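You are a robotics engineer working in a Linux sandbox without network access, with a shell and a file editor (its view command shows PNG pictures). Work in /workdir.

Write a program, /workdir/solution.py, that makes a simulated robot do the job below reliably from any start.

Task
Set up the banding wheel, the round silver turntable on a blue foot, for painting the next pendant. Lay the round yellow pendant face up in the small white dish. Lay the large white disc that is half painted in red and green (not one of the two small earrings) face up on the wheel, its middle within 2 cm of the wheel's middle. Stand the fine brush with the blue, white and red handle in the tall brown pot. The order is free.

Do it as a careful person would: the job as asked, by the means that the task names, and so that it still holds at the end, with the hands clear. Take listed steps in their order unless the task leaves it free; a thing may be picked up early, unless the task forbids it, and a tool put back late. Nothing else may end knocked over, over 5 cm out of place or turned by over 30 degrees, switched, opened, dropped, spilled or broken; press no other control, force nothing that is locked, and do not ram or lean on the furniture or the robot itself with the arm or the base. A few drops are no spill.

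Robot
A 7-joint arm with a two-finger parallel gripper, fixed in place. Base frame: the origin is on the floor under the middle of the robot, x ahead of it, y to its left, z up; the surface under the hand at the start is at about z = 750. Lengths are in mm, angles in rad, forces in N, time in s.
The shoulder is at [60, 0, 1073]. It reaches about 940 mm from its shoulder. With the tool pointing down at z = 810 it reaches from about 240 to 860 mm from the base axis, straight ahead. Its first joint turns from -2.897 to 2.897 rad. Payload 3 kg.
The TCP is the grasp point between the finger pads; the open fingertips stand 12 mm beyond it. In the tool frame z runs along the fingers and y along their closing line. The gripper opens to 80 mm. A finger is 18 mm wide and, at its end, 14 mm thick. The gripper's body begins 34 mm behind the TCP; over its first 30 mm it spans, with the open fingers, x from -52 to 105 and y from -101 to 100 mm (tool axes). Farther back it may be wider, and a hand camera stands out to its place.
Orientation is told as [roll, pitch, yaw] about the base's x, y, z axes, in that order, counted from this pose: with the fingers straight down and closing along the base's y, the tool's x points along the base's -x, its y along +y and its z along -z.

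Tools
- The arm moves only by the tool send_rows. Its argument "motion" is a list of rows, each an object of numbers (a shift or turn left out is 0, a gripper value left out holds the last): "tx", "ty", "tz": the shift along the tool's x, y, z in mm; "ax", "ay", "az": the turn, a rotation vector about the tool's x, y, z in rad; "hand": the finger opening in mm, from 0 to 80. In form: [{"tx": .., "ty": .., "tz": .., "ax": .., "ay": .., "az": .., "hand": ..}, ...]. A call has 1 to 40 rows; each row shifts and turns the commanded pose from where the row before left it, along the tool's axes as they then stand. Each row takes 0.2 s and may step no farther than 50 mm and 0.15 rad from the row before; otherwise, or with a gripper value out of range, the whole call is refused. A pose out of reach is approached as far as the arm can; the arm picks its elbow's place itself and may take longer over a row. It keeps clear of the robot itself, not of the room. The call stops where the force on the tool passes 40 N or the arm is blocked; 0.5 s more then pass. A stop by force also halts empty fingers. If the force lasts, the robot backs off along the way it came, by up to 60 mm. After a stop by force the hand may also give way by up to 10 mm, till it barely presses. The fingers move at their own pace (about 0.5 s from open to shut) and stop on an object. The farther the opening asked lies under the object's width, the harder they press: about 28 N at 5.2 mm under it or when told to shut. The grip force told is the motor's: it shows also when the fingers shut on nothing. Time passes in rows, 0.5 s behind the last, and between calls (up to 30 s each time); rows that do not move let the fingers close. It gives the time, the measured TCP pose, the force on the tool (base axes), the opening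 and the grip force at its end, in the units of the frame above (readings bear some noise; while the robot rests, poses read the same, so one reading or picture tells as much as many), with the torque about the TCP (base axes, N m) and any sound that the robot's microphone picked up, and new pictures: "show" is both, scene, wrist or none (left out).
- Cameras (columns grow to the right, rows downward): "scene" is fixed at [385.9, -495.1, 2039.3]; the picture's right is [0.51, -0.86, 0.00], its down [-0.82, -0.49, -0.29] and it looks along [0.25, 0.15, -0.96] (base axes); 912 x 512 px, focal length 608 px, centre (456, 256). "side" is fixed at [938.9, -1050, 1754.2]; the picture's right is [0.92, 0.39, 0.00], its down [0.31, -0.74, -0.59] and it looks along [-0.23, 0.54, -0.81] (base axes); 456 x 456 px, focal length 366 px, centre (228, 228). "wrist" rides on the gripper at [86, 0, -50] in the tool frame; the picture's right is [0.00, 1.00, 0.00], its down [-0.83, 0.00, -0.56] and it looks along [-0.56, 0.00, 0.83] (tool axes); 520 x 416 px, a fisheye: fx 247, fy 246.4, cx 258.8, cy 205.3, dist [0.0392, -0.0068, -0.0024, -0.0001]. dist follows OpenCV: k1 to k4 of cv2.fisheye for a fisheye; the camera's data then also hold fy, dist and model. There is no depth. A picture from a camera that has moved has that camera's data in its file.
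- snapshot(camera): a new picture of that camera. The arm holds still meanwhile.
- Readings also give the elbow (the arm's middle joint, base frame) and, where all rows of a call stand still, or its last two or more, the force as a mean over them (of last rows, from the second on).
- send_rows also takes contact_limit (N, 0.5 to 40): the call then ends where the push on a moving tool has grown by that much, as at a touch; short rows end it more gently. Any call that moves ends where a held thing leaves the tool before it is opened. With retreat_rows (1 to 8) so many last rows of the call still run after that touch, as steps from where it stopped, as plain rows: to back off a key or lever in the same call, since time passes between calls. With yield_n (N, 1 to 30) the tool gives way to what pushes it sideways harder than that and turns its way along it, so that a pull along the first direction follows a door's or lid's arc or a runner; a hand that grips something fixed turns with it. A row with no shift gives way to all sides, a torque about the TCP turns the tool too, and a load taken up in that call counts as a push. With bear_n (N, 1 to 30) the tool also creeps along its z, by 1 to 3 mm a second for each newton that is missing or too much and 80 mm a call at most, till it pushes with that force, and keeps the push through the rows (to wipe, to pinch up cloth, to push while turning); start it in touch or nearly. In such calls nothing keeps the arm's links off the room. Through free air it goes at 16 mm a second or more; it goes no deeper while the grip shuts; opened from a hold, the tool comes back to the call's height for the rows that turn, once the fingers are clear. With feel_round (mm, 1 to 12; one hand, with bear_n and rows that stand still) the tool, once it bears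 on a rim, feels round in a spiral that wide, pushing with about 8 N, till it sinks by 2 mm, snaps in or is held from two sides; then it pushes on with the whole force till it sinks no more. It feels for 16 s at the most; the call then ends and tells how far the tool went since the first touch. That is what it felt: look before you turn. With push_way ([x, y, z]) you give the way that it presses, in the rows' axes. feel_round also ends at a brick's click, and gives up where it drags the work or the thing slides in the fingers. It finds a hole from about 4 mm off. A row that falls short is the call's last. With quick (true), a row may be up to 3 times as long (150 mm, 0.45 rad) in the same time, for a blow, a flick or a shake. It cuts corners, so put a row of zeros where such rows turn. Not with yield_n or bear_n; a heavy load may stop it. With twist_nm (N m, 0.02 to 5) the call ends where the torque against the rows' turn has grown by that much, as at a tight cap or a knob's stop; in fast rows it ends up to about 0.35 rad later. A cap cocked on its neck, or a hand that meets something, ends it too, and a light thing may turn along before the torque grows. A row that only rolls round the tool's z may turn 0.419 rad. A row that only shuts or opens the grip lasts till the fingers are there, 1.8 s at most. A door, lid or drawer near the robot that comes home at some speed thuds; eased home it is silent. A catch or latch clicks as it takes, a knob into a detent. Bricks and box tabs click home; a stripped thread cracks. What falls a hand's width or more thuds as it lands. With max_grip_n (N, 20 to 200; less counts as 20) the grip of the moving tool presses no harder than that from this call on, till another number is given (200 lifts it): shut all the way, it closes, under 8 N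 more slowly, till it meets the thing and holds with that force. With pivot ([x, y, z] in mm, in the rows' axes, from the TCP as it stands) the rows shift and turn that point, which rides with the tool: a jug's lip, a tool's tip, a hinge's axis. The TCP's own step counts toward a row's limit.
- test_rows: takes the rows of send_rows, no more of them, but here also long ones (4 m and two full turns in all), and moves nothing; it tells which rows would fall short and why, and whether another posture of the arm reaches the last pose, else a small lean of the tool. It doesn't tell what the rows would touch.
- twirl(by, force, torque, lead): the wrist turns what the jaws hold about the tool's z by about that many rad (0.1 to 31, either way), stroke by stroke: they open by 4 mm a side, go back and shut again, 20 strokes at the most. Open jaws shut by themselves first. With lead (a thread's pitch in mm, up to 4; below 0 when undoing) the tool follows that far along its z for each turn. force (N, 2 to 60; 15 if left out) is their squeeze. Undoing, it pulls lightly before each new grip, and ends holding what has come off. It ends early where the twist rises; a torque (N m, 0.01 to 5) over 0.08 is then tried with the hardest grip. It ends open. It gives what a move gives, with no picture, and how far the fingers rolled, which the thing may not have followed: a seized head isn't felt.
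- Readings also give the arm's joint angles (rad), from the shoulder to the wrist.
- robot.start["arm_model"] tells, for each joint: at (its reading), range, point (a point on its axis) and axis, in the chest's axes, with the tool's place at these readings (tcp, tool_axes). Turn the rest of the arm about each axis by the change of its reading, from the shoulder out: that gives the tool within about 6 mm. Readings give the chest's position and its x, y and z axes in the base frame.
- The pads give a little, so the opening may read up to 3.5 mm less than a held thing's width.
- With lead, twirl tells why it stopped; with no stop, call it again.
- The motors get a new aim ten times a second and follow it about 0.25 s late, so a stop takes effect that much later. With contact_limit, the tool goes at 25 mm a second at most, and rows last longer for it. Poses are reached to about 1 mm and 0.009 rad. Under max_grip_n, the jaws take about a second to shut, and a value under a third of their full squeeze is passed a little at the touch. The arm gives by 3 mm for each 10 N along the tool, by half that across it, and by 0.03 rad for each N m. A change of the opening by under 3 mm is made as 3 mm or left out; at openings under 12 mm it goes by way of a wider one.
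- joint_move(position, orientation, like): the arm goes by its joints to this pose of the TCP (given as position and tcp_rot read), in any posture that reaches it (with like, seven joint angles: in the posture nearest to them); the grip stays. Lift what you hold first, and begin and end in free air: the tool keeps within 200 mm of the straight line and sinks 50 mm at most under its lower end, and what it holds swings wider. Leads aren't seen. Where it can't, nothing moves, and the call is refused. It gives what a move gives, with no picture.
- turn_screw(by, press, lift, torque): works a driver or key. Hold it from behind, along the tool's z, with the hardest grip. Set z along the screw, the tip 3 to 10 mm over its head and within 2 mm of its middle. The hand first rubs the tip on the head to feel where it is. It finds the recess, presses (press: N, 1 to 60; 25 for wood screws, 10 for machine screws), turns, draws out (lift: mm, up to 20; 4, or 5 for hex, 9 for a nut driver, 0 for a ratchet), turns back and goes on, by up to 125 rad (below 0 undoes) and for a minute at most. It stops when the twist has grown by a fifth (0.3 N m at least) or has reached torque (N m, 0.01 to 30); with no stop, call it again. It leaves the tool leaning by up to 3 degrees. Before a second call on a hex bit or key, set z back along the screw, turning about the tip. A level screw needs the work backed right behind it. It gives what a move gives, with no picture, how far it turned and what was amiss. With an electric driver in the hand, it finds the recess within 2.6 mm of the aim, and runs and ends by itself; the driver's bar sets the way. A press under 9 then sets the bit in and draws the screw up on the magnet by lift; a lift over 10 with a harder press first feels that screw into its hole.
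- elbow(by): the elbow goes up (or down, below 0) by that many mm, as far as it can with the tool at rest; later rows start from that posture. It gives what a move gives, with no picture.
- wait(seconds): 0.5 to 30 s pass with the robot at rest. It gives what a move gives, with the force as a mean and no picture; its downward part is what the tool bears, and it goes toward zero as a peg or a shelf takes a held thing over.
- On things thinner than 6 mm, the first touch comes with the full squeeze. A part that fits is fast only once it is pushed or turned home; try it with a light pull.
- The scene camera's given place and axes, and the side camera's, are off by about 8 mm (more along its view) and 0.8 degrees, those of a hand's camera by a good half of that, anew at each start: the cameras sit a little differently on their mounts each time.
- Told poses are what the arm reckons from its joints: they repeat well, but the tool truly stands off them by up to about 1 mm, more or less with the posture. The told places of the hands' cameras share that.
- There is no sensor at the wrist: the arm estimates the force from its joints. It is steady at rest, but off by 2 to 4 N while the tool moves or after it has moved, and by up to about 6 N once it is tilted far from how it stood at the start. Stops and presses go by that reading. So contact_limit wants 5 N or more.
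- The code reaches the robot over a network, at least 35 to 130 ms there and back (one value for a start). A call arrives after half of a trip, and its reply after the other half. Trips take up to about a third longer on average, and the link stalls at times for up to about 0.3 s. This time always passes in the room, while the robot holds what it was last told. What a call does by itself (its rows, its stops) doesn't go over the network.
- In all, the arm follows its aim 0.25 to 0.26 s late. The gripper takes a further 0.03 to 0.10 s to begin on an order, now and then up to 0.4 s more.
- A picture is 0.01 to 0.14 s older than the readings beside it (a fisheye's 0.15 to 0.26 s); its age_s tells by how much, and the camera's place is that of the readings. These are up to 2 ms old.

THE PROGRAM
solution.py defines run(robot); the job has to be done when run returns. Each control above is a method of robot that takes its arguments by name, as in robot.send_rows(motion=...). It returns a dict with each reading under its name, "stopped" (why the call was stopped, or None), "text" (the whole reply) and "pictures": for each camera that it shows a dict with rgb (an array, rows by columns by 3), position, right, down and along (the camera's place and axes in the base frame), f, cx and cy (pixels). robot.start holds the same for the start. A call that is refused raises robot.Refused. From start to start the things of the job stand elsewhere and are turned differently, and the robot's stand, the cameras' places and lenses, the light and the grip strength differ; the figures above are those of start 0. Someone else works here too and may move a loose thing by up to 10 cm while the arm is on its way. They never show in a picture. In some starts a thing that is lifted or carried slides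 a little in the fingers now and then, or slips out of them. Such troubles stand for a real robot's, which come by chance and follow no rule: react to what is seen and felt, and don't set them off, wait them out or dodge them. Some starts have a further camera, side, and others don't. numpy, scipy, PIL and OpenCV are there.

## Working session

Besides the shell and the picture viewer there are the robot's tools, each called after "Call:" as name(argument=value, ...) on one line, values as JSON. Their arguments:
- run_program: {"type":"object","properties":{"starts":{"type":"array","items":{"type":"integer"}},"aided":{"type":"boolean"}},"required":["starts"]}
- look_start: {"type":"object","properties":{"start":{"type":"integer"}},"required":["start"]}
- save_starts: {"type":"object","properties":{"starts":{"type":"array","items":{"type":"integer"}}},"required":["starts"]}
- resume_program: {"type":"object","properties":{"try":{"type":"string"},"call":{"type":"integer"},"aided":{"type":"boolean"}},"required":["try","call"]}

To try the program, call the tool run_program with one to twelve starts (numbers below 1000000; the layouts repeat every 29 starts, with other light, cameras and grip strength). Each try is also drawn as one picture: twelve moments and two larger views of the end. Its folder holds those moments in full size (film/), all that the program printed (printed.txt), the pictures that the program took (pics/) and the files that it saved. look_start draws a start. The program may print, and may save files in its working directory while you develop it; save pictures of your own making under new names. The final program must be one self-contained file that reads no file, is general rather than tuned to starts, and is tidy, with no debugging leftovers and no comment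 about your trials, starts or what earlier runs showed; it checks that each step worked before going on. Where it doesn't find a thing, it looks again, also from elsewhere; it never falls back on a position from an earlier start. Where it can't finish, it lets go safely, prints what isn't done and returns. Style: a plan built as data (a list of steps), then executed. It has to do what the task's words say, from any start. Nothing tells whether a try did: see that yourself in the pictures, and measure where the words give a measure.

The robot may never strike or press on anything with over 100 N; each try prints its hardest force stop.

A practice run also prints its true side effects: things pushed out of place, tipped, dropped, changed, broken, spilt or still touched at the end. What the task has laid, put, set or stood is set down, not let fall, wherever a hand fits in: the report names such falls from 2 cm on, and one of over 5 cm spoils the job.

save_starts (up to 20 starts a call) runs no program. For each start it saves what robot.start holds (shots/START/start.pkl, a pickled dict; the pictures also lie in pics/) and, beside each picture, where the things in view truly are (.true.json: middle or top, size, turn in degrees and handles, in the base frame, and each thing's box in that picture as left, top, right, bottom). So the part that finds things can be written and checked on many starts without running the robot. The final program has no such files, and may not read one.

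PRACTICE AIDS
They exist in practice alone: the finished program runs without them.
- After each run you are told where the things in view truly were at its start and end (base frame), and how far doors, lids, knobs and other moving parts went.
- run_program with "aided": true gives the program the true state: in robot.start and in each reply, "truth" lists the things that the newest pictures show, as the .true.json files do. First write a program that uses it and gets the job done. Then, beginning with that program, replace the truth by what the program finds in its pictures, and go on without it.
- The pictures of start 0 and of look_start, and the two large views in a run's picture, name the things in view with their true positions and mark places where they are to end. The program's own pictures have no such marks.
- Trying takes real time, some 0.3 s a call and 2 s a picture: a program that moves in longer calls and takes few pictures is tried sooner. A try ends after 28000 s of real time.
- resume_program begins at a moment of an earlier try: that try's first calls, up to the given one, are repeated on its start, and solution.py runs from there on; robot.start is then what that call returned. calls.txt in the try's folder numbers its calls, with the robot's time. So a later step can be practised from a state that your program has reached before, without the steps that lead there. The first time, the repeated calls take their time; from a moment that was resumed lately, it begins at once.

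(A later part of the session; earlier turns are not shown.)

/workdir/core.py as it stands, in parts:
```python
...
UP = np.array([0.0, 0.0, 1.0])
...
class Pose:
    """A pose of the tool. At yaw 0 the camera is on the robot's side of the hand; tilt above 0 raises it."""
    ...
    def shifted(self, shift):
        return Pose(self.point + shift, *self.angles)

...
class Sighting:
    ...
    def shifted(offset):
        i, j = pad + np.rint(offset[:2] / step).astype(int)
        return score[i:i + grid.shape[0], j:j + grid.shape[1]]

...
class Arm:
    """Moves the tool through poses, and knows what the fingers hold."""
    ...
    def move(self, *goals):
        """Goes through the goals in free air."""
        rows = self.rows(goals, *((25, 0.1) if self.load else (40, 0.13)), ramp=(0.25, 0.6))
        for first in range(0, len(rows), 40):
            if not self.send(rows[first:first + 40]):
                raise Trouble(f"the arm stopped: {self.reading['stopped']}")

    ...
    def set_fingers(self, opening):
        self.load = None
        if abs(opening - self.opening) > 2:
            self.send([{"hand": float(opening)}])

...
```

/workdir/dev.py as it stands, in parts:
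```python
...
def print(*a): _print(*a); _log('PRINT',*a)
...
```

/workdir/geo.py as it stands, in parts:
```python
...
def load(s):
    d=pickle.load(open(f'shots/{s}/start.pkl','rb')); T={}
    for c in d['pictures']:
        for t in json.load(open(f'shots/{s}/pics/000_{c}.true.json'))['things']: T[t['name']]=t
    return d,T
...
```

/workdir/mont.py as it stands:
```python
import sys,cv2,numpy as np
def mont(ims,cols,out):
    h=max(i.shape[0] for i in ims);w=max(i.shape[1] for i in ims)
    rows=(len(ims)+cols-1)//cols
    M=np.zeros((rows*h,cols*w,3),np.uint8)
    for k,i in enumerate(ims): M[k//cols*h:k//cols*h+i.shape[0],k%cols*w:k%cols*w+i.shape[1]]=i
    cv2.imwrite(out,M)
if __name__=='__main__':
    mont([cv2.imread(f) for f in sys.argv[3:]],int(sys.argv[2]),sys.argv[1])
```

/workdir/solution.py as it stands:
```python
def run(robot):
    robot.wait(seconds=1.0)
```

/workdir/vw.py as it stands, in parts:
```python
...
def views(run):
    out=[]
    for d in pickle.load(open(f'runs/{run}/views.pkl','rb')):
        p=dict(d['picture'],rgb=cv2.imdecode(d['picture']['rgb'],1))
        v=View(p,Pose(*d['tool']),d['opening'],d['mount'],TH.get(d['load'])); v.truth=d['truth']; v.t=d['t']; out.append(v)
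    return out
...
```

Call:
resume_program(try="runs/043_start140", call=65)

```text
start 140: the program ran to its end; ended at 145 s after 1 calls; force stops 0; side effects: ring pendant was dropped, not set down; picture: runs/046_start140/film.png
truly, at the start (base frame, mm): yellow pendant middle [407.0, 661.0, 805.0], turned 117.0 degrees; mixing dish middle [681.0, 490.0, 763.0], turned 41.0 degrees; half-painted pendant middle [742.0, 228.0, 751.0], turned -56.0 degrees; banding wheel top top [403.0, 629.0, 804.0], turned -45.0 degrees; fine paint brush middle [888.0, 153.0, 753.0], turned 162.0 degrees; brush pot middle [750.0, 377.0, 797.0], turned -14.0 degrees; bangle stand middle [1402.0, 214.0, 865.0], turned -57.0 degrees; flat paint brush middle [509.0, 417.0, 754.0], turned -53.0 degrees
truly, at the end (base frame, mm): yellow pendant middle [682.0, 491.0, 755.0], turned 105.0 degrees; mixing dish middle [682.0, 490.0, 763.0], turned 41.0 degrees; half-painted pendant middle [742.0, 228.0, 751.0], turned -56.0 degrees; banding wheel top top [403.0, 629.0, 804.0], turned -46.0 degrees; fine paint brush middle [888.0, 153.0, 753.0], turned 162.0 degrees; brush pot middle [750.0, 377.0, 797.0], turned -14.0 degrees; bangle stand middle [1402.0, 214.0, 865.0], turned -57.0 degrees; orange paint jar lid middle [786.0, 507.0, 785.0], turned -79.0 degrees; orange paint jar middle [786.0, 507.0, 768.0], turned -79.0 degrees; yellow paint jar lid middle [832.0, 448.0, 785.0], turned -23.0 degrees; yellow paint jar middle [832.0, 448.0, 768.0], turned -23.0 degrees; resin brush middle [532.0, 441.0, 753.0], turned -49.0 degrees; square pendant blank middle [594.0, 608.0, 752.0], turned -39.0 degrees; red paint jar lid middle [863.0, 540.0, 785.0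], turned -4.0 degrees; flat paint brush middle [509.0, 417.0, 754.0], turned -53.0 degrees; red paint jar middle [863.0, 540.0, 768.0], turned -4.0 degrees
```

```bash
cd /workdir; cat > t28.py <<'E'
import glob,re,numpy as np,sys
rows=[]
for f in sorted(glob.glob('runs/03[68]*/log.txt')+glob.glob('runs/04[03]*/log.txt')):
    L=open(f).read().split('\n'); out=[]
    for i,l in enumerate(L):
        m=re.match(r'  t (\S+) 3  \[(.*?)\] \[(.*?)\] w (\S+) (\S+) F \[(.*?)\]',l)
        if m and float(m[4])>50 and float(m[5])>10 and 'guard' in L[i-1]:
            z=float(m[2].split()[2]); tilt=np.radians(float(m[3].split()[1])); g=804 if z>805 else 750
            low=z-12*np.cos(tilt)-9*abs(np.sin(tilt))-g
            res='ok'
            for k in range(i+1,len(L)):
                if 'left the fingers' in L[k]: res='SLIP';break
                mm=re.search(r'\] w (\S+) (\S+)',L[k])
                if mm and float(mm[1])>float(m[4])+4: break
            fz=float(m[6].split(',')[2])
            out.append(f"{'P' if float(m[4])<60 else 'D'}{'w' if g>800 else ''} {low:.1f}/{np.degrees(tilt):.0f} {res if res!='ok' else ''}")
            rows.append((low,abs(tilt),res!='ok'))
    print(f[5:-8],' | '.join(out))
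r=np.array(rows)
for lo,hi in((-3,0),(0,.4),(.4,.8),(.8,1.2),(1.2,3)):
    s=(r[:,0]>=lo)&(r[:,0]<hi); print(lo,hi,s.sum(),r[s,2].mean().round(2))
E
python3 t28.py
```

```text
036_start104 Pw 0.0/1  | D 0.0/39 
036_start106 Pw 0.0/-0  | D -0.1/0 SLIP | D 0.1/35 
036_start112 Pw 0.4/-0 SLIP | P 0.4/0  | D 0.5/0 
036_start113 D 0.1/0 
036_start114 Pw 0.0/0  | D 0.2/-0 SLIP | D 0.3/0 
036_start115 Pw -0.3/-0  | D -0.1/0 
036_start116 Pw 0.6/-0  | D 1.0/-0 
036_start117 Pw 0.4/0  | D 0.4/-0 
038_start106 Pw 0.0/-0  | D -0.1/0 SLIP | D 0.3/0 
038_start118 Pw 0.4/0  | D 0.5/-0 
038_start119 Pw 0.6/0  | D 1.0/0 
038_start120 Pw -0.1/0 SLIP | P -0.3/31  | D 0.2/0 SLIP | D 0.0/0 
038_start121 Pw 0.6/0  | D 0.3/0 
038_start122 Pw -0.7/-0  | D 0.0/-0 
038_start123 D 0.6/0 
038_start124 Pw 0.0/-0  | D -0.3/0 
038_start125 Pw 0.7/-0 SLIP | P 0.5/0  | D 0.9/0 
038_start126 Pw 0.8/-0  | D 0.7/0 SLIP | D 0.3/28 
040_start127 Pw 0.3/-0 SLIP | P 0.1/8 SLIP | P -0.1/9  | D 0.1/0 SLIP | D 0.3/-0 
040_start128 Pw 0.9/-0  | D 0.8/9 
040_start129 D 0.5/0 
040_start130 Pw 1.5/0 SLIP | P 1.7/-0  | D 1.7/0 SLIP | D 1.2/-0 
040_start131 Pw 0.8/0  | D 0.5/0 
040_start132 Pw 0.5/0  | D 0.8/-0 SLIP | D 0.6/-0 
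040_start133 Pw 0.3/0  | D 0.2/39 SLIP | D 0.2/-16 SLIP | D 0.3/0 
040_start134 Pw 0.1/0  | D 0.2/0 
040_start135 Pw 0.6/0  | D 0.6/0 
040_start136 Pw 1.3/-0  | D 1.8/0 
040_start137 Pw -0.1/0 SLIP | P 0.2/0  | D -0.1/0 SLIP | D 0.0/-0 SLIP | D -0.1/0 SLIP | D -0.1/0 
040_start138 Pw 0.5/0  | D 0.7/0 
043_start139 Pw -0.2/0 SLIP | D 0.1/-0 SLIP | D 0.2/-0 
043_start140 Pw 1.3/-0 SLIP | P 1.0/9 SLIP | P 1.0/9 SLIP | P 0.6/9 SLIP | P 1.3/8  | D 0.8/0 SLIP | D 0.7/0 SLIP | D 0.8/-0 SLIP | D 20.5/0  | D 21.6/9  | D 20.7/8 
043_start141 Pw 0.7/0  | D 0.7/0 
043_start142 Pw 0.4/0  | D 0.6/0 
043_start143 Pw -0.3/-0  | D -0.4/0 
043_start144 Pw 0.5/0  | D 0.8/0 
043_start145 Pw 0.7/0  | D 0.6/0 SLIP | D 0.6/28 
043_start146 Pw 0.2/0  | D 0.4/0 
043_start147 Pw 0.0/0  | D 0.2/0 
043_start148 Pw 0.3/0  | D 0.5/0 
043_start149 Pw 0.3/-0  | D 0.1/-0 
043_start150 Pw 0.0/-0  | D 0.1/0 
-3 0 16 0.44
0 0.4 45 0.22
0.4 0.8 33 0.24
0.8 1.2 7 0.29
1.2 3 8 0.38
```

```bash
cd /workdir; cat > exp10.py <<'E'

def run(robot):
    arm = Arm(robot)
    here = arm.pose
    arm.move(here.shifted(14*UP), Pose(np.array([535.,517,830]),here.yaw), Pose(np.array([535.,517,762.5+HEIGHT]),here.yaw))
    print(arm.reading['width'], arm.reading['position'])
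    arm.set_fingers(74)
    robot.wait(seconds=2.0)
E
(cat core.py; echo "HEIGHT=45"; cat exp10.py) > solution.py
python3 - <<'E'
import json,glob,numpy as np,collections
H=collections.defaultdict(list)
for f in glob.glob('shots/*/pics/*.true.json')+glob.glob('shots/*/*.true.json'):
    d=json.load(open(f))
    things=d if isinstance(d,list) else d.get('things',d)
    for t in things:
        if not isinstance(t,dict): continue
        p=t.get('middle') or t.get('top'); s=t.get('size')
        if p is None or s is None: continue
        top=p[2]+(s[2]/2 if 'middle' in t else 0)
        H[t['name']].append((top-750,np.hypot(p[0]-60,p[1]),*s))
for k,v in sorted(H.items(),key=lambda kv:-max(x[0] for x in kv[1])):
    v=np.array(v); print(k,len(v),'top',v[:,0].min().round(),v[:,0].max().round(),'reach',v[:,1].min().round(),'size',np.median(v[:,2:],0))
E
```

```text
banding wheel top 120 top 54.0 54.0 reach 592.0 size [104. 104.]
```

Call:
resume_program(try="runs/043_start146", call=1)

```text
start 146: the program ran to its end; ended at 11 s after 3 calls; force stops 0; side effects: none; picture: runs/047_start146/film.png
truly, at the start (base frame, mm): yellow pendant middle [402.0, 654.0, 805.0], turned -116.0 degrees; mixing dish middle [608.0, 471.0, 763.0], turned -30.0 degrees; half-painted pendant middle [722.0, 361.0, 751.0], turned 96.0 degrees; banding wheel top top [403.0, 629.0, 804.0], turned -45.0 degrees; fine paint brush middle [888.0, 153.0, 753.0], turned 162.0 degrees; brush pot middle [603.0, 271.0, 797.0], turned 102.0 degrees; bangle stand middle [1352.0, 235.0, 865.0], turned -45.0 degrees; flat paint brush middle [509.0, 417.0, 754.0], turned -53.0 degrees; resin brush middle [532.0, 441.0, 753.0], turned -49.0 degrees; banding wheel middle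 [403.0, 629.0, 798.0], turned to 0.0 degrees (shut 0.0, open 360.0)
truly, at the end (base frame, mm): yellow pendant middle [402.0, 654.0, 805.0], turned -116.0 degrees; mixing dish middle [608.0, 471.0, 763.0], turned -30.0 degrees; half-painted pendant middle [722.0, 361.0, 751.0], turned 96.0 degrees; banding wheel top top [403.0, 629.0, 804.0], turned -45.0 degrees; fine paint brush middle [888.0, 153.0, 753.0], turned 162.0 degrees; brush pot middle [603.0, 271.0, 797.0], turned 102.0 degrees; bangle stand middle [1352.0, 235.0, 865.0], turned -45.0 degrees; resin brush middle [532.0, 441.0, 753.0], turned -49.0 degrees; flat paint brush middle [509.0, 417.0, 754.0], turned -53.0 degrees; square pendant blank middle [594.0, 608.0, 752.0], turned -39.0 degrees; banding wheel middle [403.0, 629.0, 798.0], turned to 0.0 degrees (shut 0.0, open 360.0); banding wheel base middle [403.0, 629.0, 768.0], turned -45.0 degrees; square pendant blank middle [647.0, 675.0, 752.0], turned -54.0 degrees; round pendant blank middle [552.0, 721.0, 751.0], turned -30.0 degrees; orange paint jar lid middle [786.0, 507.0, 785.0], turned -79.0 degrees; orange paint jar middle [786.0, 507.0, 768.0], turned -79.0 degrees
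truly, parts that move: banding wheel turns from 0 (shut) to 360 (open) degrees: 0 at the start, 0 to 0 on the way, 0 at the end
79.9 [535.1, 517.6, 808.2]
```

```bash
cd /workdir; grep -n -E "w 5[0-9]" runs/043_start146/log.txt | head -2 | cut -c1-120; sed -n 20,36p runs/043_start146/calls.txt | tr '\n' ';'; echo; ls shots/3 shots/3/pics; head -c 900 shots/3/pics/000_scene.true.json; python3 - <<'E'
import pickle,glob,collections,numpy as np
H=collections.defaultdict(list)
for f in glob.glob('runs/043_*/views.pkl')+glob.glob('runs/040_*/views.pkl'):
    for v in pickle.load(open(f,'rb')):
        for n,t in v['truth'].items():
            p=t.get('middle') or t.get('top'); H[n].append((p[2]-750,np.hypot(p[0]-60,p[1]),str({k:t[k] for k in t if 'size' in k})))
for k,v in sorted(H.items(),key=lambda kv:-np.median([x[0] for x in kv[1]])):
    if np.median([x[0] for x in v])>8: print(k,len(v),np.median([x[0] for x in v]),round(min(x[1] for x in v)),v[0][2])
E
```

```text
40:  t 57.6 3  [421.4 631.2 816.2] [35.  0.] w 54.7 32.6 F [0.6, 1.1, -1.9]   q3 0.279
42:  t 61.8 16  [528.7 527.3 876. ] [95. -0.] w 54.7 33.2 F [-0.5, -0.2, -0.8]   q3 0.44
20 44.5 s send_rows;21 45.4 s send_rows;22 46.2 s test_rows;23 48.2 s send_rows;24 49.2 s send_rows;25 51.0 s send_rows;26 51.9 s send_rows;27 55.7 s send_rows;28 57.6 s send_rows;29 58.0 s test_rows;30 61.8 s send_rows;31 62.6 s send_rows;32 65.8 s send_rows;33 66.6 s send_rows;34 69.4 s send_rows;35 70.2 s send_rows;36 71.2 s send_rows;
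shots/3:
pics
start.pkl

shots/3/pics:
000_scene.json
000_scene.png
000_scene.true.json
000_side.json
000_side.png
000_side.true.json
000_wrist.json
000_wrist.png
000_wrist.true.json
{"time_s": 0.0, "things": [{"name": "yellow pendant", "centre": [317.0, 588.0, 805.0], "size": [56.0, 56.0, 3.0], "yaw": 42.0, "tilt": 0, "foot_top_z": [804.0, 807.0], "box": [554, 180, 569, 194]}, {"name": "mixing dish", "centre": [660.0, 391.0, 763.0], "size": [88.0, 86.0, 26.0], "yaw": 2.0, "tilt": 0, "foot_top_z": [750.0, 776.0], "box": [470, 245, 493, 269]}, {"name": "half-painted pendant", "centre": [780.0, 51.0, 751.0], "size": [66.0, 66.0, 3.0], "yaw": 123.0, "tilt": 0, "foot_top_z": [750.0, 753.0], "box": [377, 250, 395, 267]}, {"name": "banding wheel top", "top": [332.0, 629.0, 804.0], "size": [104.0, 104.0], "yaw": -45.0}, {"name": "fine paint brush", "centre": [817.0, 153.0, 753.0], "size": [190.0, 5.0, 5.0], "yaw": 162.0, "tilt": 0, "foot_top_z": [750.0, 755.0], "box": [392, 257, 423, 297]}, {"name": "brush pot", "centre": [638.0, 195.0, 797.0], "size": [72.0, 72.0, 95.0], "Traceback (most recent call last):
  File "<stdin>", line 6, in <module>
TypeError: 'NoneType' object is not subscriptable
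```

```bash
cd /workdir; python3 - <<'E'
import pickle,glob,collections,numpy as np,json
H=collections.defaultdict(list)
def add(t):
    if 'foot_top_z' in t: p=t['centre']; H[t['name']].append((t['foot_top_z'][1]-750,np.hypot(p[0]-60,p[1]),t['size']))
for f in glob.glob('runs/043_*/views.pkl')+glob.glob('runs/040_*/views.pkl'):
    for v in pickle.load(open(f,'rb')):
        for n,t in v['truth'].items(): add(t)
for f in glob.glob('shots/*/pics/*.true.json'):
    for t in json.load(open(f))['things']: add(t)
for k,v in sorted(H.items(),key=lambda kv:-np.median([x[0] for x in kv[1]])):
    if np.median([x[0] for x in v])>8: print(k,len(v),'top',np.median([x[0] for x in v]),'reach',round(min(x[1] for x in v)),v[0][2])
E
```

```text
desk lamp 56 top 456.0 reach 897 [170.0, 374.0, 456.0]
bangle stand 1011 top 230.0 reach 1185 [220.0, 105.0, 230.0]
brush pot 1011 top 95.0 reach 517 [72.0, 72.0, 95.0]
water glass 1 top 75.0 reach 1013 [68.0, 68.0, 75.0]
orange paint jar lid 410 top 40.0 reach 760 [30.0, 30.0, 10.0]
yellow paint jar lid 384 top 40.0 reach 765 [30.0, 30.0, 10.0]
red paint jar lid 97 top 40.0 reach 842 [30.0, 30.0, 10.0]
black paint jar lid 125 top 40.0 reach 831 [30.0, 30.0, 10.0]
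white paint jar lid 403 top 40.0 reach 800 [30.0, 30.0, 10.0]
blue paint jar lid 186 top 40.0 reach 842 [30.0, 30.0, 10.0]
pink paint jar lid 11 top 40.0 reach 931 [30.0, 30.0, 10.0]
orange paint jar 311 top 37.0 reach 760 [31.0, 31.0, 37.0]
yellow paint jar 347 top 37.0 reach 765 [31.0, 31.0, 37.0]
green paint jar 392 top 37.0 reach 712 [31.0, 31.0, 37.0]
white paint jar 241 top 37.0 reach 800 [31.0, 31.0, 37.0]
red paint jar 24 top 37.0 reach 842 [31.0, 31.0, 37.0]
blue paint jar 184 top 37.0 reach 842 [31.0, 31.0, 37.0]
black paint jar 66 top 37.0 reach 845 [31.0, 31.0, 37.0]
pink paint jar 1 top 37.0 reach 960 [31.0, 31.0, 37.0]
banding wheel base 319 top 36.0 reach 592 [110.0, 110.0, 36.0]
sanding block 288 top 30.0 reach 783 [110.0, 62.0, 30.0]
mixing dish 1011 top 26.0 reach 517 [88.0, 86.0, 26.0]
wooden bangle 1 top 16.0 reach 1067 [76.0, 74.0, 16.0]
green paint jar lid 347 top 10.0 reach 713 [30.0, 30.0, 10.0]
```

Call:
resume_program(try="runs/043_start146", call=28)

```text
start 146: the program ran to its end; ended at 65 s after 3 calls; force stops 0; side effects: none; picture: runs/048_start146/film.png
truly, at the start (base frame, mm): yellow pendant middle [402.0, 654.0, 805.0], turned -116.0 degrees; mixing dish middle [608.0, 471.0, 763.0], turned -30.0 degrees; half-painted pendant middle [722.0, 361.0, 751.0], turned 96.0 degrees; banding wheel top top [403.0, 629.0, 804.0], turned -45.0 degrees; fine paint brush middle [888.0, 153.0, 753.0], turned 162.0 degrees; brush pot middle [603.0, 271.0, 797.0], turned 102.0 degrees; bangle stand middle [1352.0, 235.0, 865.0], turned -45.0 degrees; flat paint brush middle [509.0, 417.0, 754.0], turned -53.0 degrees; resin brush middle [532.0, 441.0, 753.0], turned -49.0 degrees; banding wheel middle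 [403.0, 629.0, 798.0], turned to 0.0 degrees (shut 0.0, open 360.0)
truly, at the end (base frame, mm): yellow pendant middle [535.0, 516.0, 751.0], turned -117.0 degrees; mixing dish middle [608.0, 471.0, 763.0], turned -30.0 degrees; half-painted pendant middle [722.0, 361.0, 751.0], turned 96.0 degrees; banding wheel top top [403.0, 629.0, 804.0], turned -45.0 degrees; fine paint brush middle [888.0, 153.0, 753.0], turned 162.0 degrees; brush pot middle [603.0, 271.0, 797.0], turned 102.0 degrees; bangle stand middle [1352.0, 235.0, 865.0], turned -45.0 degrees; resin brush middle [532.0, 441.0, 753.0], turned -49.0 degrees; flat paint brush middle [509.0, 417.0, 754.0], turned -53.0 degrees; square pendant blank middle [594.0, 608.0, 752.0], turned -39.0 degrees; banding wheel middle [403.0, 629.0, 798.0], turned to -0.5 degrees (shut 0.0, open 360.0); banding wheel base middle [403.0, 629.0, 768.0], turned -45.0 degrees; square pendant blank middle [647.0, 675.0, 752.0], turned -54.0 degrees; round pendant blank middle [552.0, 721.0, 751.0], turned -30.0 degrees; orange paint jar lid middle [786.0, 507.0, 785.0], turned -79.0 degrees; orange paint jar middle [786.0, 507.0, 768.0], turned -79.0 degrees
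truly, parts that move: banding wheel turns from 0 (shut) to 360 (open) degrees: 0 at the start, -1 to 0 on the way, -0.5 at the end
54.7 [534.8, 517.2, 806.8]
```

```bash
cd /workdir; (cat core.py; echo "HEIGHT=116"; cat exp10.py) > solution.py
```

```text
(no output)
```

Call:
resume_program(try="runs/043_start146", call=28)

```text
start 146: the program ran to its end; ended at 65 s after 3 calls; force stops 0; side effects: ring pendant was dropped, not set down; picture: runs/049_start146/film.png
truly, at the start (base frame, mm): yellow pendant middle [402.0, 654.0, 805.0], turned -116.0 degrees; mixing dish middle [608.0, 471.0, 763.0], turned -30.0 degrees; half-painted pendant middle [722.0, 361.0, 751.0], turned 96.0 degrees; banding wheel top top [403.0, 629.0, 804.0], turned -45.0 degrees; fine paint brush middle [888.0, 153.0, 753.0], turned 162.0 degrees; brush pot middle [603.0, 271.0, 797.0], turned 102.0 degrees; bangle stand middle [1352.0, 235.0, 865.0], turned -45.0 degrees; flat paint brush middle [509.0, 417.0, 754.0], turned -53.0 degrees; resin brush middle [532.0, 441.0, 753.0], turned -49.0 degrees; banding wheel middle [403.0, 629.0, 798.0], turned to 0.0 degrees (shut 0.0, open 360.0)
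truly, at the end (base frame, mm): yellow pendant middle [535.0, 516.0, 751.0], turned -117.0 degrees; mixing dish middle [608.0, 471.0, 763.0], turned -30.0 degrees; half-painted pendant middle [722.0, 361.0, 751.0], turned 96.0 degrees; banding wheel top top [403.0, 629.0, 804.0], turned -45.0 degrees; fine paint brush middle [888.0, 153.0, 753.0], turned 162.0 degrees; brush pot middle [603.0, 271.0, 797.0], turned 102.0 degrees; bangle stand middle [1352.0, 235.0, 865.0], turned -45.0 degrees; resin brush middle [532.0, 441.0, 753.0], turned -49.0 degrees; flat paint brush middle [509.0, 417.0, 754.0], turned -53.0 degrees; square pendant blank middle [594.0, 608.0, 752.0], turned -39.0 degrees; banding wheel middle [403.0, 629.0, 798.0], turned to -0.5 degrees (shut 0.0, open 360.0); banding wheel base middle [403.0, 629.0, 768.0], turned -45.0 degrees; square pendant blank middle [647.0, 675.0, 752.0], turned -54.0 degrees; round pendant blank middle [552.0, 721.0, 751.0], turned -30.0 degrees; orange paint jar lid middle [786.0, 507.0, 785.0], turned -79.0 degrees; orange paint jar middle [786.0, 507.0, 768.0], turned -79.0 degrees
truly, parts that move: banding wheel turns from 0 (shut) to 360 (open) degrees: 0 at the start, -0.5 to 0 on the way, -0.5 at the end
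54.7 [535.2, 516.4, 877.9]
```

```bash
cd /workdir; (cat core.py; echo "HEIGHT=70"; cat exp10.py) > solution.py
```

```text
(no output)
```

Call:
resume_program(try="runs/043_start146", call=28)

```text
start 146: the program ran to its end; ended at 65 s after 3 calls; force stops 0; side effects: ring pendant was dropped, not set down; picture: runs/050_start146/film.png
truly, at the start (base frame, mm): yellow pendant middle [402.0, 654.0, 805.0], turned -116.0 degrees; mixing dish middle [608.0, 471.0, 763.0], turned -30.0 degrees; half-painted pendant middle [722.0, 361.0, 751.0], turned 96.0 degrees; banding wheel top top [403.0, 629.0, 804.0], turned -45.0 degrees; fine paint brush middle [888.0, 153.0, 753.0], turned 162.0 degrees; brush pot middle [603.0, 271.0, 797.0], turned 102.0 degrees; bangle stand middle [1352.0, 235.0, 865.0], turned -45.0 degrees; flat paint brush middle [509.0, 417.0, 754.0], turned -53.0 degrees; resin brush middle [532.0, 441.0, 753.0], turned -49.0 degrees; banding wheel middle [403.0, 629.0, 798.0], turned to 0.0 degrees (shut 0.0, open 360.0)
truly, at the end (base frame, mm): yellow pendant middle [536.0, 516.0, 751.0], turned -117.0 degrees; mixing dish middle [608.0, 471.0, 763.0], turned -30.0 degrees; half-painted pendant middle [722.0, 361.0, 751.0], turned 96.0 degrees; banding wheel top top [403.0, 629.0, 804.0], turned -45.0 degrees; fine paint brush middle [888.0, 153.0, 753.0], turned 162.0 degrees; brush pot middle [603.0, 271.0, 797.0], turned 102.0 degrees; bangle stand middle [1352.0, 235.0, 865.0], turned -45.0 degrees; resin brush middle [532.0, 441.0, 753.0], turned -49.0 degrees; flat paint brush middle [509.0, 417.0, 754.0], turned -53.0 degrees; square pendant blank middle [594.0, 608.0, 752.0], turned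 -39.0 degrees; banding wheel middle [403.0, 629.0, 798.0], turned to -0.5 degrees (shut 0.0, open 360.0); banding wheel base middle [403.0, 629.0, 768.0], turned -45.0 degrees; square pendant blank middle [647.0, 675.0, 752.0], turned -54.0 degrees; round pendant blank middle [552.0, 721.0, 751.0], turned -30.0 degrees; orange paint jar lid middle [786.0, 507.0, 785.0], turned -79.0 degrees; orange paint jar middle [786.0, 507.0, 768.0], turned -79.0 degrees
truly, parts that move: banding wheel turns from 0 (shut) to 360 (open) degrees: 0 at the start, -0.5 to 0 on the way, -0.5 at the end
54.7 [535.4, 516.8, 832.1]
```

```bash
cd /workdir; python3 - <<'E'
import pickle,glob,numpy as np
n=0
for f in sorted(glob.glob('runs/0[2-4]*/views.pkl')):
    try: V=pickle.load(open(f,'rb'))
    except Exception: continue
    n+=1; last={}
    for v in V:
        for name in ('brush pot','mixing dish','banding wheel top'):
            t=v['truth'].get(name)
            if not t: continue
            p=np.array(t.get('centre') or t.get('top'))
            if name in last and np.linalg.norm(p-last[name][0])>12:
                print(f[5:-10],name,np.round(p-last[name][0])[:2],'between',last[name][1],v['t'],'load',v['load'],'hand dist',round(np.hypot(*(v['tool'][0]-p)[:2])))
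            last[name]=(p,v['t'])
print(n)
E
```

```text
029_start6 brush pot [ 46. -29.] between 21.9 24.9 load None hand dist 65
032_start104 brush pot [ 73. -40.] between 59.1 63.1 load None hand dist 104
034_start104 brush pot [ 63. -25.] between 57.4 61.5 load None hand dist 121
036_start106 brush pot [ 42. -80.] between 308.6 316.0 load None hand dist 92
036_start115 brush pot [ 68. -34.] between 20.9 23.9 load None hand dist 96
036_start116 brush pot [-35.  77.] between 66.2 70.3 load None hand dist 143
040_start131 brush pot [-54.  16.] between 116.2 122.0 load None hand dist 166
043_start147 brush pot [-98.  14.] between 65.2 69.5 load None hand dist 202
91
```

```bash
cd /workdir; awk '/t 317.0/{f=1} f' runs/043_start140/log.txt | grep -E "LOOK|spot|PRINT|CHOOSE" | cut -c1-150 | head -70; cat vw.py t21.py
```

```text
PRINT Again (lay the half-painted disc on the wheel): the half-painted disc left the fingers
LOOK 41
 spot half-painted disc (array([392. , 563.4, 762.3]), 0.68, '', array([-0.14, -0.25,  0.  ]))
 spot half-painted disc (array([386.7, 546.7, 783.6]), 0.99, '', array([ 1.18, -0.36,  0.  ]))
LOOK 42
 spot half-painted disc None
LOOK 43
 spot half-painted disc (array([389.2, 552.5, 780.4]), 0.98, '', array([-0.66,  0.72,  0.  ]))
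CHOOSE the half-painted disc cost 24.1 rank 0 [388. 550. 786.] [17.  0.] stretch 558 
LOOK 44
 spot half-painted disc (array([386.4, 544.9, 784.4]), 0.86, '', array([ 1.24, -0.38,  0.  ]))
PRINT Again (lay the half-painted disc on the wheel): the hand cannot get at the banding wheel
LOOK 45
 spot half-painted disc (array([401.5, 573.2, 767.3]), 0.62, '', array([-0.47,  0.03,  0.  ]))
 spot half-painted disc (array([387.4, 546.4, 783.8]), 0.99, '', array([ 1.21, -0.36,  0.  ]))
LOOK 46
 spot half-painted disc None
LOOK 47
 spot half-painted disc (array([390.3, 551.7, 782.4]), 0.95, '', array([-0.85,  0.72,  0.  ]))
CHOOSE the half-painted disc cost 21.1 rank 0 [388. 545. 789.] [17.  9.] stretch 582 
LOOK 48
 spot half-painted disc (array([386.9, 545.5, 784.8]), 1.0, '', array([ 1.24, -0.39,  0.  ]))
PRINT Again (lay the half-painted disc on the wheel): the hand cannot get at the banding wheel
LOOK 49
 spot half-painted disc (array([388.7, 546.6, 783.5]), 0.99, '', array([ 1.21, -0.33,  0.  ]))
 spot half-painted disc (array([392.3, 563.4, 764.9]), 0.62, '', array([-0.14, -0.33,  0.  ]))
LOOK 50
 spot half-painted disc None
LOOK 51
 spot half-painted disc (array([390.1, 554.2, 778.3]), 0.97, '', array([-0.55,  0.66,  0.  ]))
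PRINT Again (lay the half-painted disc on the wheel): the half-painted disc has moved
LOOK 52
 spot half-painted disc (array([392.6, 563.1, 764.3]), 0.63, '', array([-0.19, -0.28,  0.  ]))
 spot half-painted disc (array([393. , 563.4, 762.9]), 0.62, '', array([-0.16, -0.25,  0.  ]))
LOOK 53
 spot half-painted disc None
LOOK 54
 spot half-painted disc (array([390.4, 553.1, 779.8]), 0.98, '', array([-0.66,  0.66,  0.  ]))
PRINT Again (lay the half-painted disc on the wheel): the half-painted disc has moved
LOOK 55
 spot half-painted disc (array([391.7, 562.9, 764.8]), 0.62, '', array([-0.19, -0.3 ,  0.  ]))
 spot half-painted disc (array([391.8, 562.9, 764.9]), 0.6, '', array([-0.19, -0.3 ,  0.  ]))
LOOK 56
 spot half-painted disc None
LOOK 57
 spot half-painted disc (array([390.3, 553.2, 779.2]), 0.96, '', array([-0.66,  0.63,  0.  ]))
PRINT Again (lay the half-painted disc on the wheel): the half-painted disc has moved
LOOK 58
 spot half-painted disc (array([393. , 563.3, 763.7]), 0.59, '', array([-0.16, -0.28,  0.  ]))
 spot half-painted disc None
LOOK 59
 spot half-painted disc None
LOOK 60
 spot half-painted disc (array([390.3, 553.3, 779.3]), 0.98, '', array([-0.66,  0.66,  0.  ]))
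PRINT Again (lay the half-painted disc on the wheel): the hand cannot get at the half-painted disc
LOOK 61
 spot half-painted disc (array([393. , 563.7, 761.7]), 0.72, '', array([-0.14, -0.22,  0.  ]))
 spot half-painted disc (array([393. , 563.7, 761.7]), 0.68, '', array([-0.14, -0.22,  0.  ]))
LOOK 62
 spot half-painted disc None
LOOK 63
 spot half-painted disc (array([390. , 553.1, 779.3]), 0.9, '', array([-0.63,  0.66,  0.  ]))
PRINT Again (lay the half-painted disc on the wheel): the half-painted disc has moved
LOOK 64
 spot half-painted disc (array([393.7, 563.6, 761.7]), 0.68, '', array([-0.14, -0.22,  0.  ]))
 spot half-painted disc (array([393.5, 563.5, 761.7]), 0.68, '', array([-0.14, -0.22,  0.  ]))
LOOK 65
 spot half-painted disc None
LOOK 66
 spot half-painted disc (array([390.1, 553. , 779.6]), 0.99, '', array([-0.66,  0.66,  0.  ]))
import pickle,glob,sys,numpy as np,cv2
from core import *
from mont import mont
TH={t.name:t for t in (WHEEL,DISH,POT,PENDANT,DISC,BRUSH)}
def views(run):
    out=[]
    for d in pickle.load(open(f'runs/{run}/views.pkl','rb')):
        p=dict(d['picture'],rgb=cv2.imdecode(d['picture']['rgb'],1))
        v=View(p,Pose(*d['tool']),d['opening'],d['mount'],TH.get(d['load'])); v.truth=d['truth']; v.t=d['t']; out.append(v)
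    return out
def pic(v,label='',pts=()):
    im=v.picture['rgb'][...,::-1].copy()
    for P in pts:
        for (x,y),s in zip(v.project(P),v.sees(P)): cv2.circle(im,(int(round(x)),int(round(y))),1,(0,255,0) if s else (0,0,255),-1)
    cv2.putText(im,str(label),(5,18),0,.6,(0,255,255),2); return im
if __name__=='__main__':
    V=views(sys.argv[1]); idx=[int(a) for a in sys.argv[2:]]
    mont([pic(V[i],i) for i in idx],min(3,len(idx)),'v/a.png')
from vw import *
for i,v in enumerate(views(sys.argv[1])):
    print(i,v.t,[(n,t['centre'],t.get('tilt')) for n,t in v.truth.items() if n in sys.argv[2:]])
```

```bash
cd /workdir; python3 vw.py 043_start140 41 42 43 44; python3 - <<'E'
from vw import *
V=views('043_start140')
for i in (41,44,52): print(V[i].truth['half-painted pendant'], V[i].origin)
E
```

```text
{'name': 'half-painted pendant', 'centre': [387.0, 548.0, 782.0], 'size': [66.0, 66.0, 3.0], 'yaw': 154.0, 'tilt': 70, 'foot_top_z': [740.0, 823.0]} [330.17517915 473.0313126  946.21261265]
{'name': 'half-painted pendant', 'centre': [387.0, 548.0, 782.0], 'size': [66.0, 66.0, 3.0], 'yaw': 154.0, 'tilt': 70, 'foot_top_z': [740.0, 823.0]} [365.0436093  466.21295879 871.00104675]
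{'name': 'half-painted pendant', 'centre': [389.0, 547.0, 782.0], 'size': [66.0, 66.0, 3.0], 'yaw': 156.0, 'tilt': 71, 'foot_top_z': [739.0, 824.0]} [337.79034363 472.17803326 945.41036755]
```

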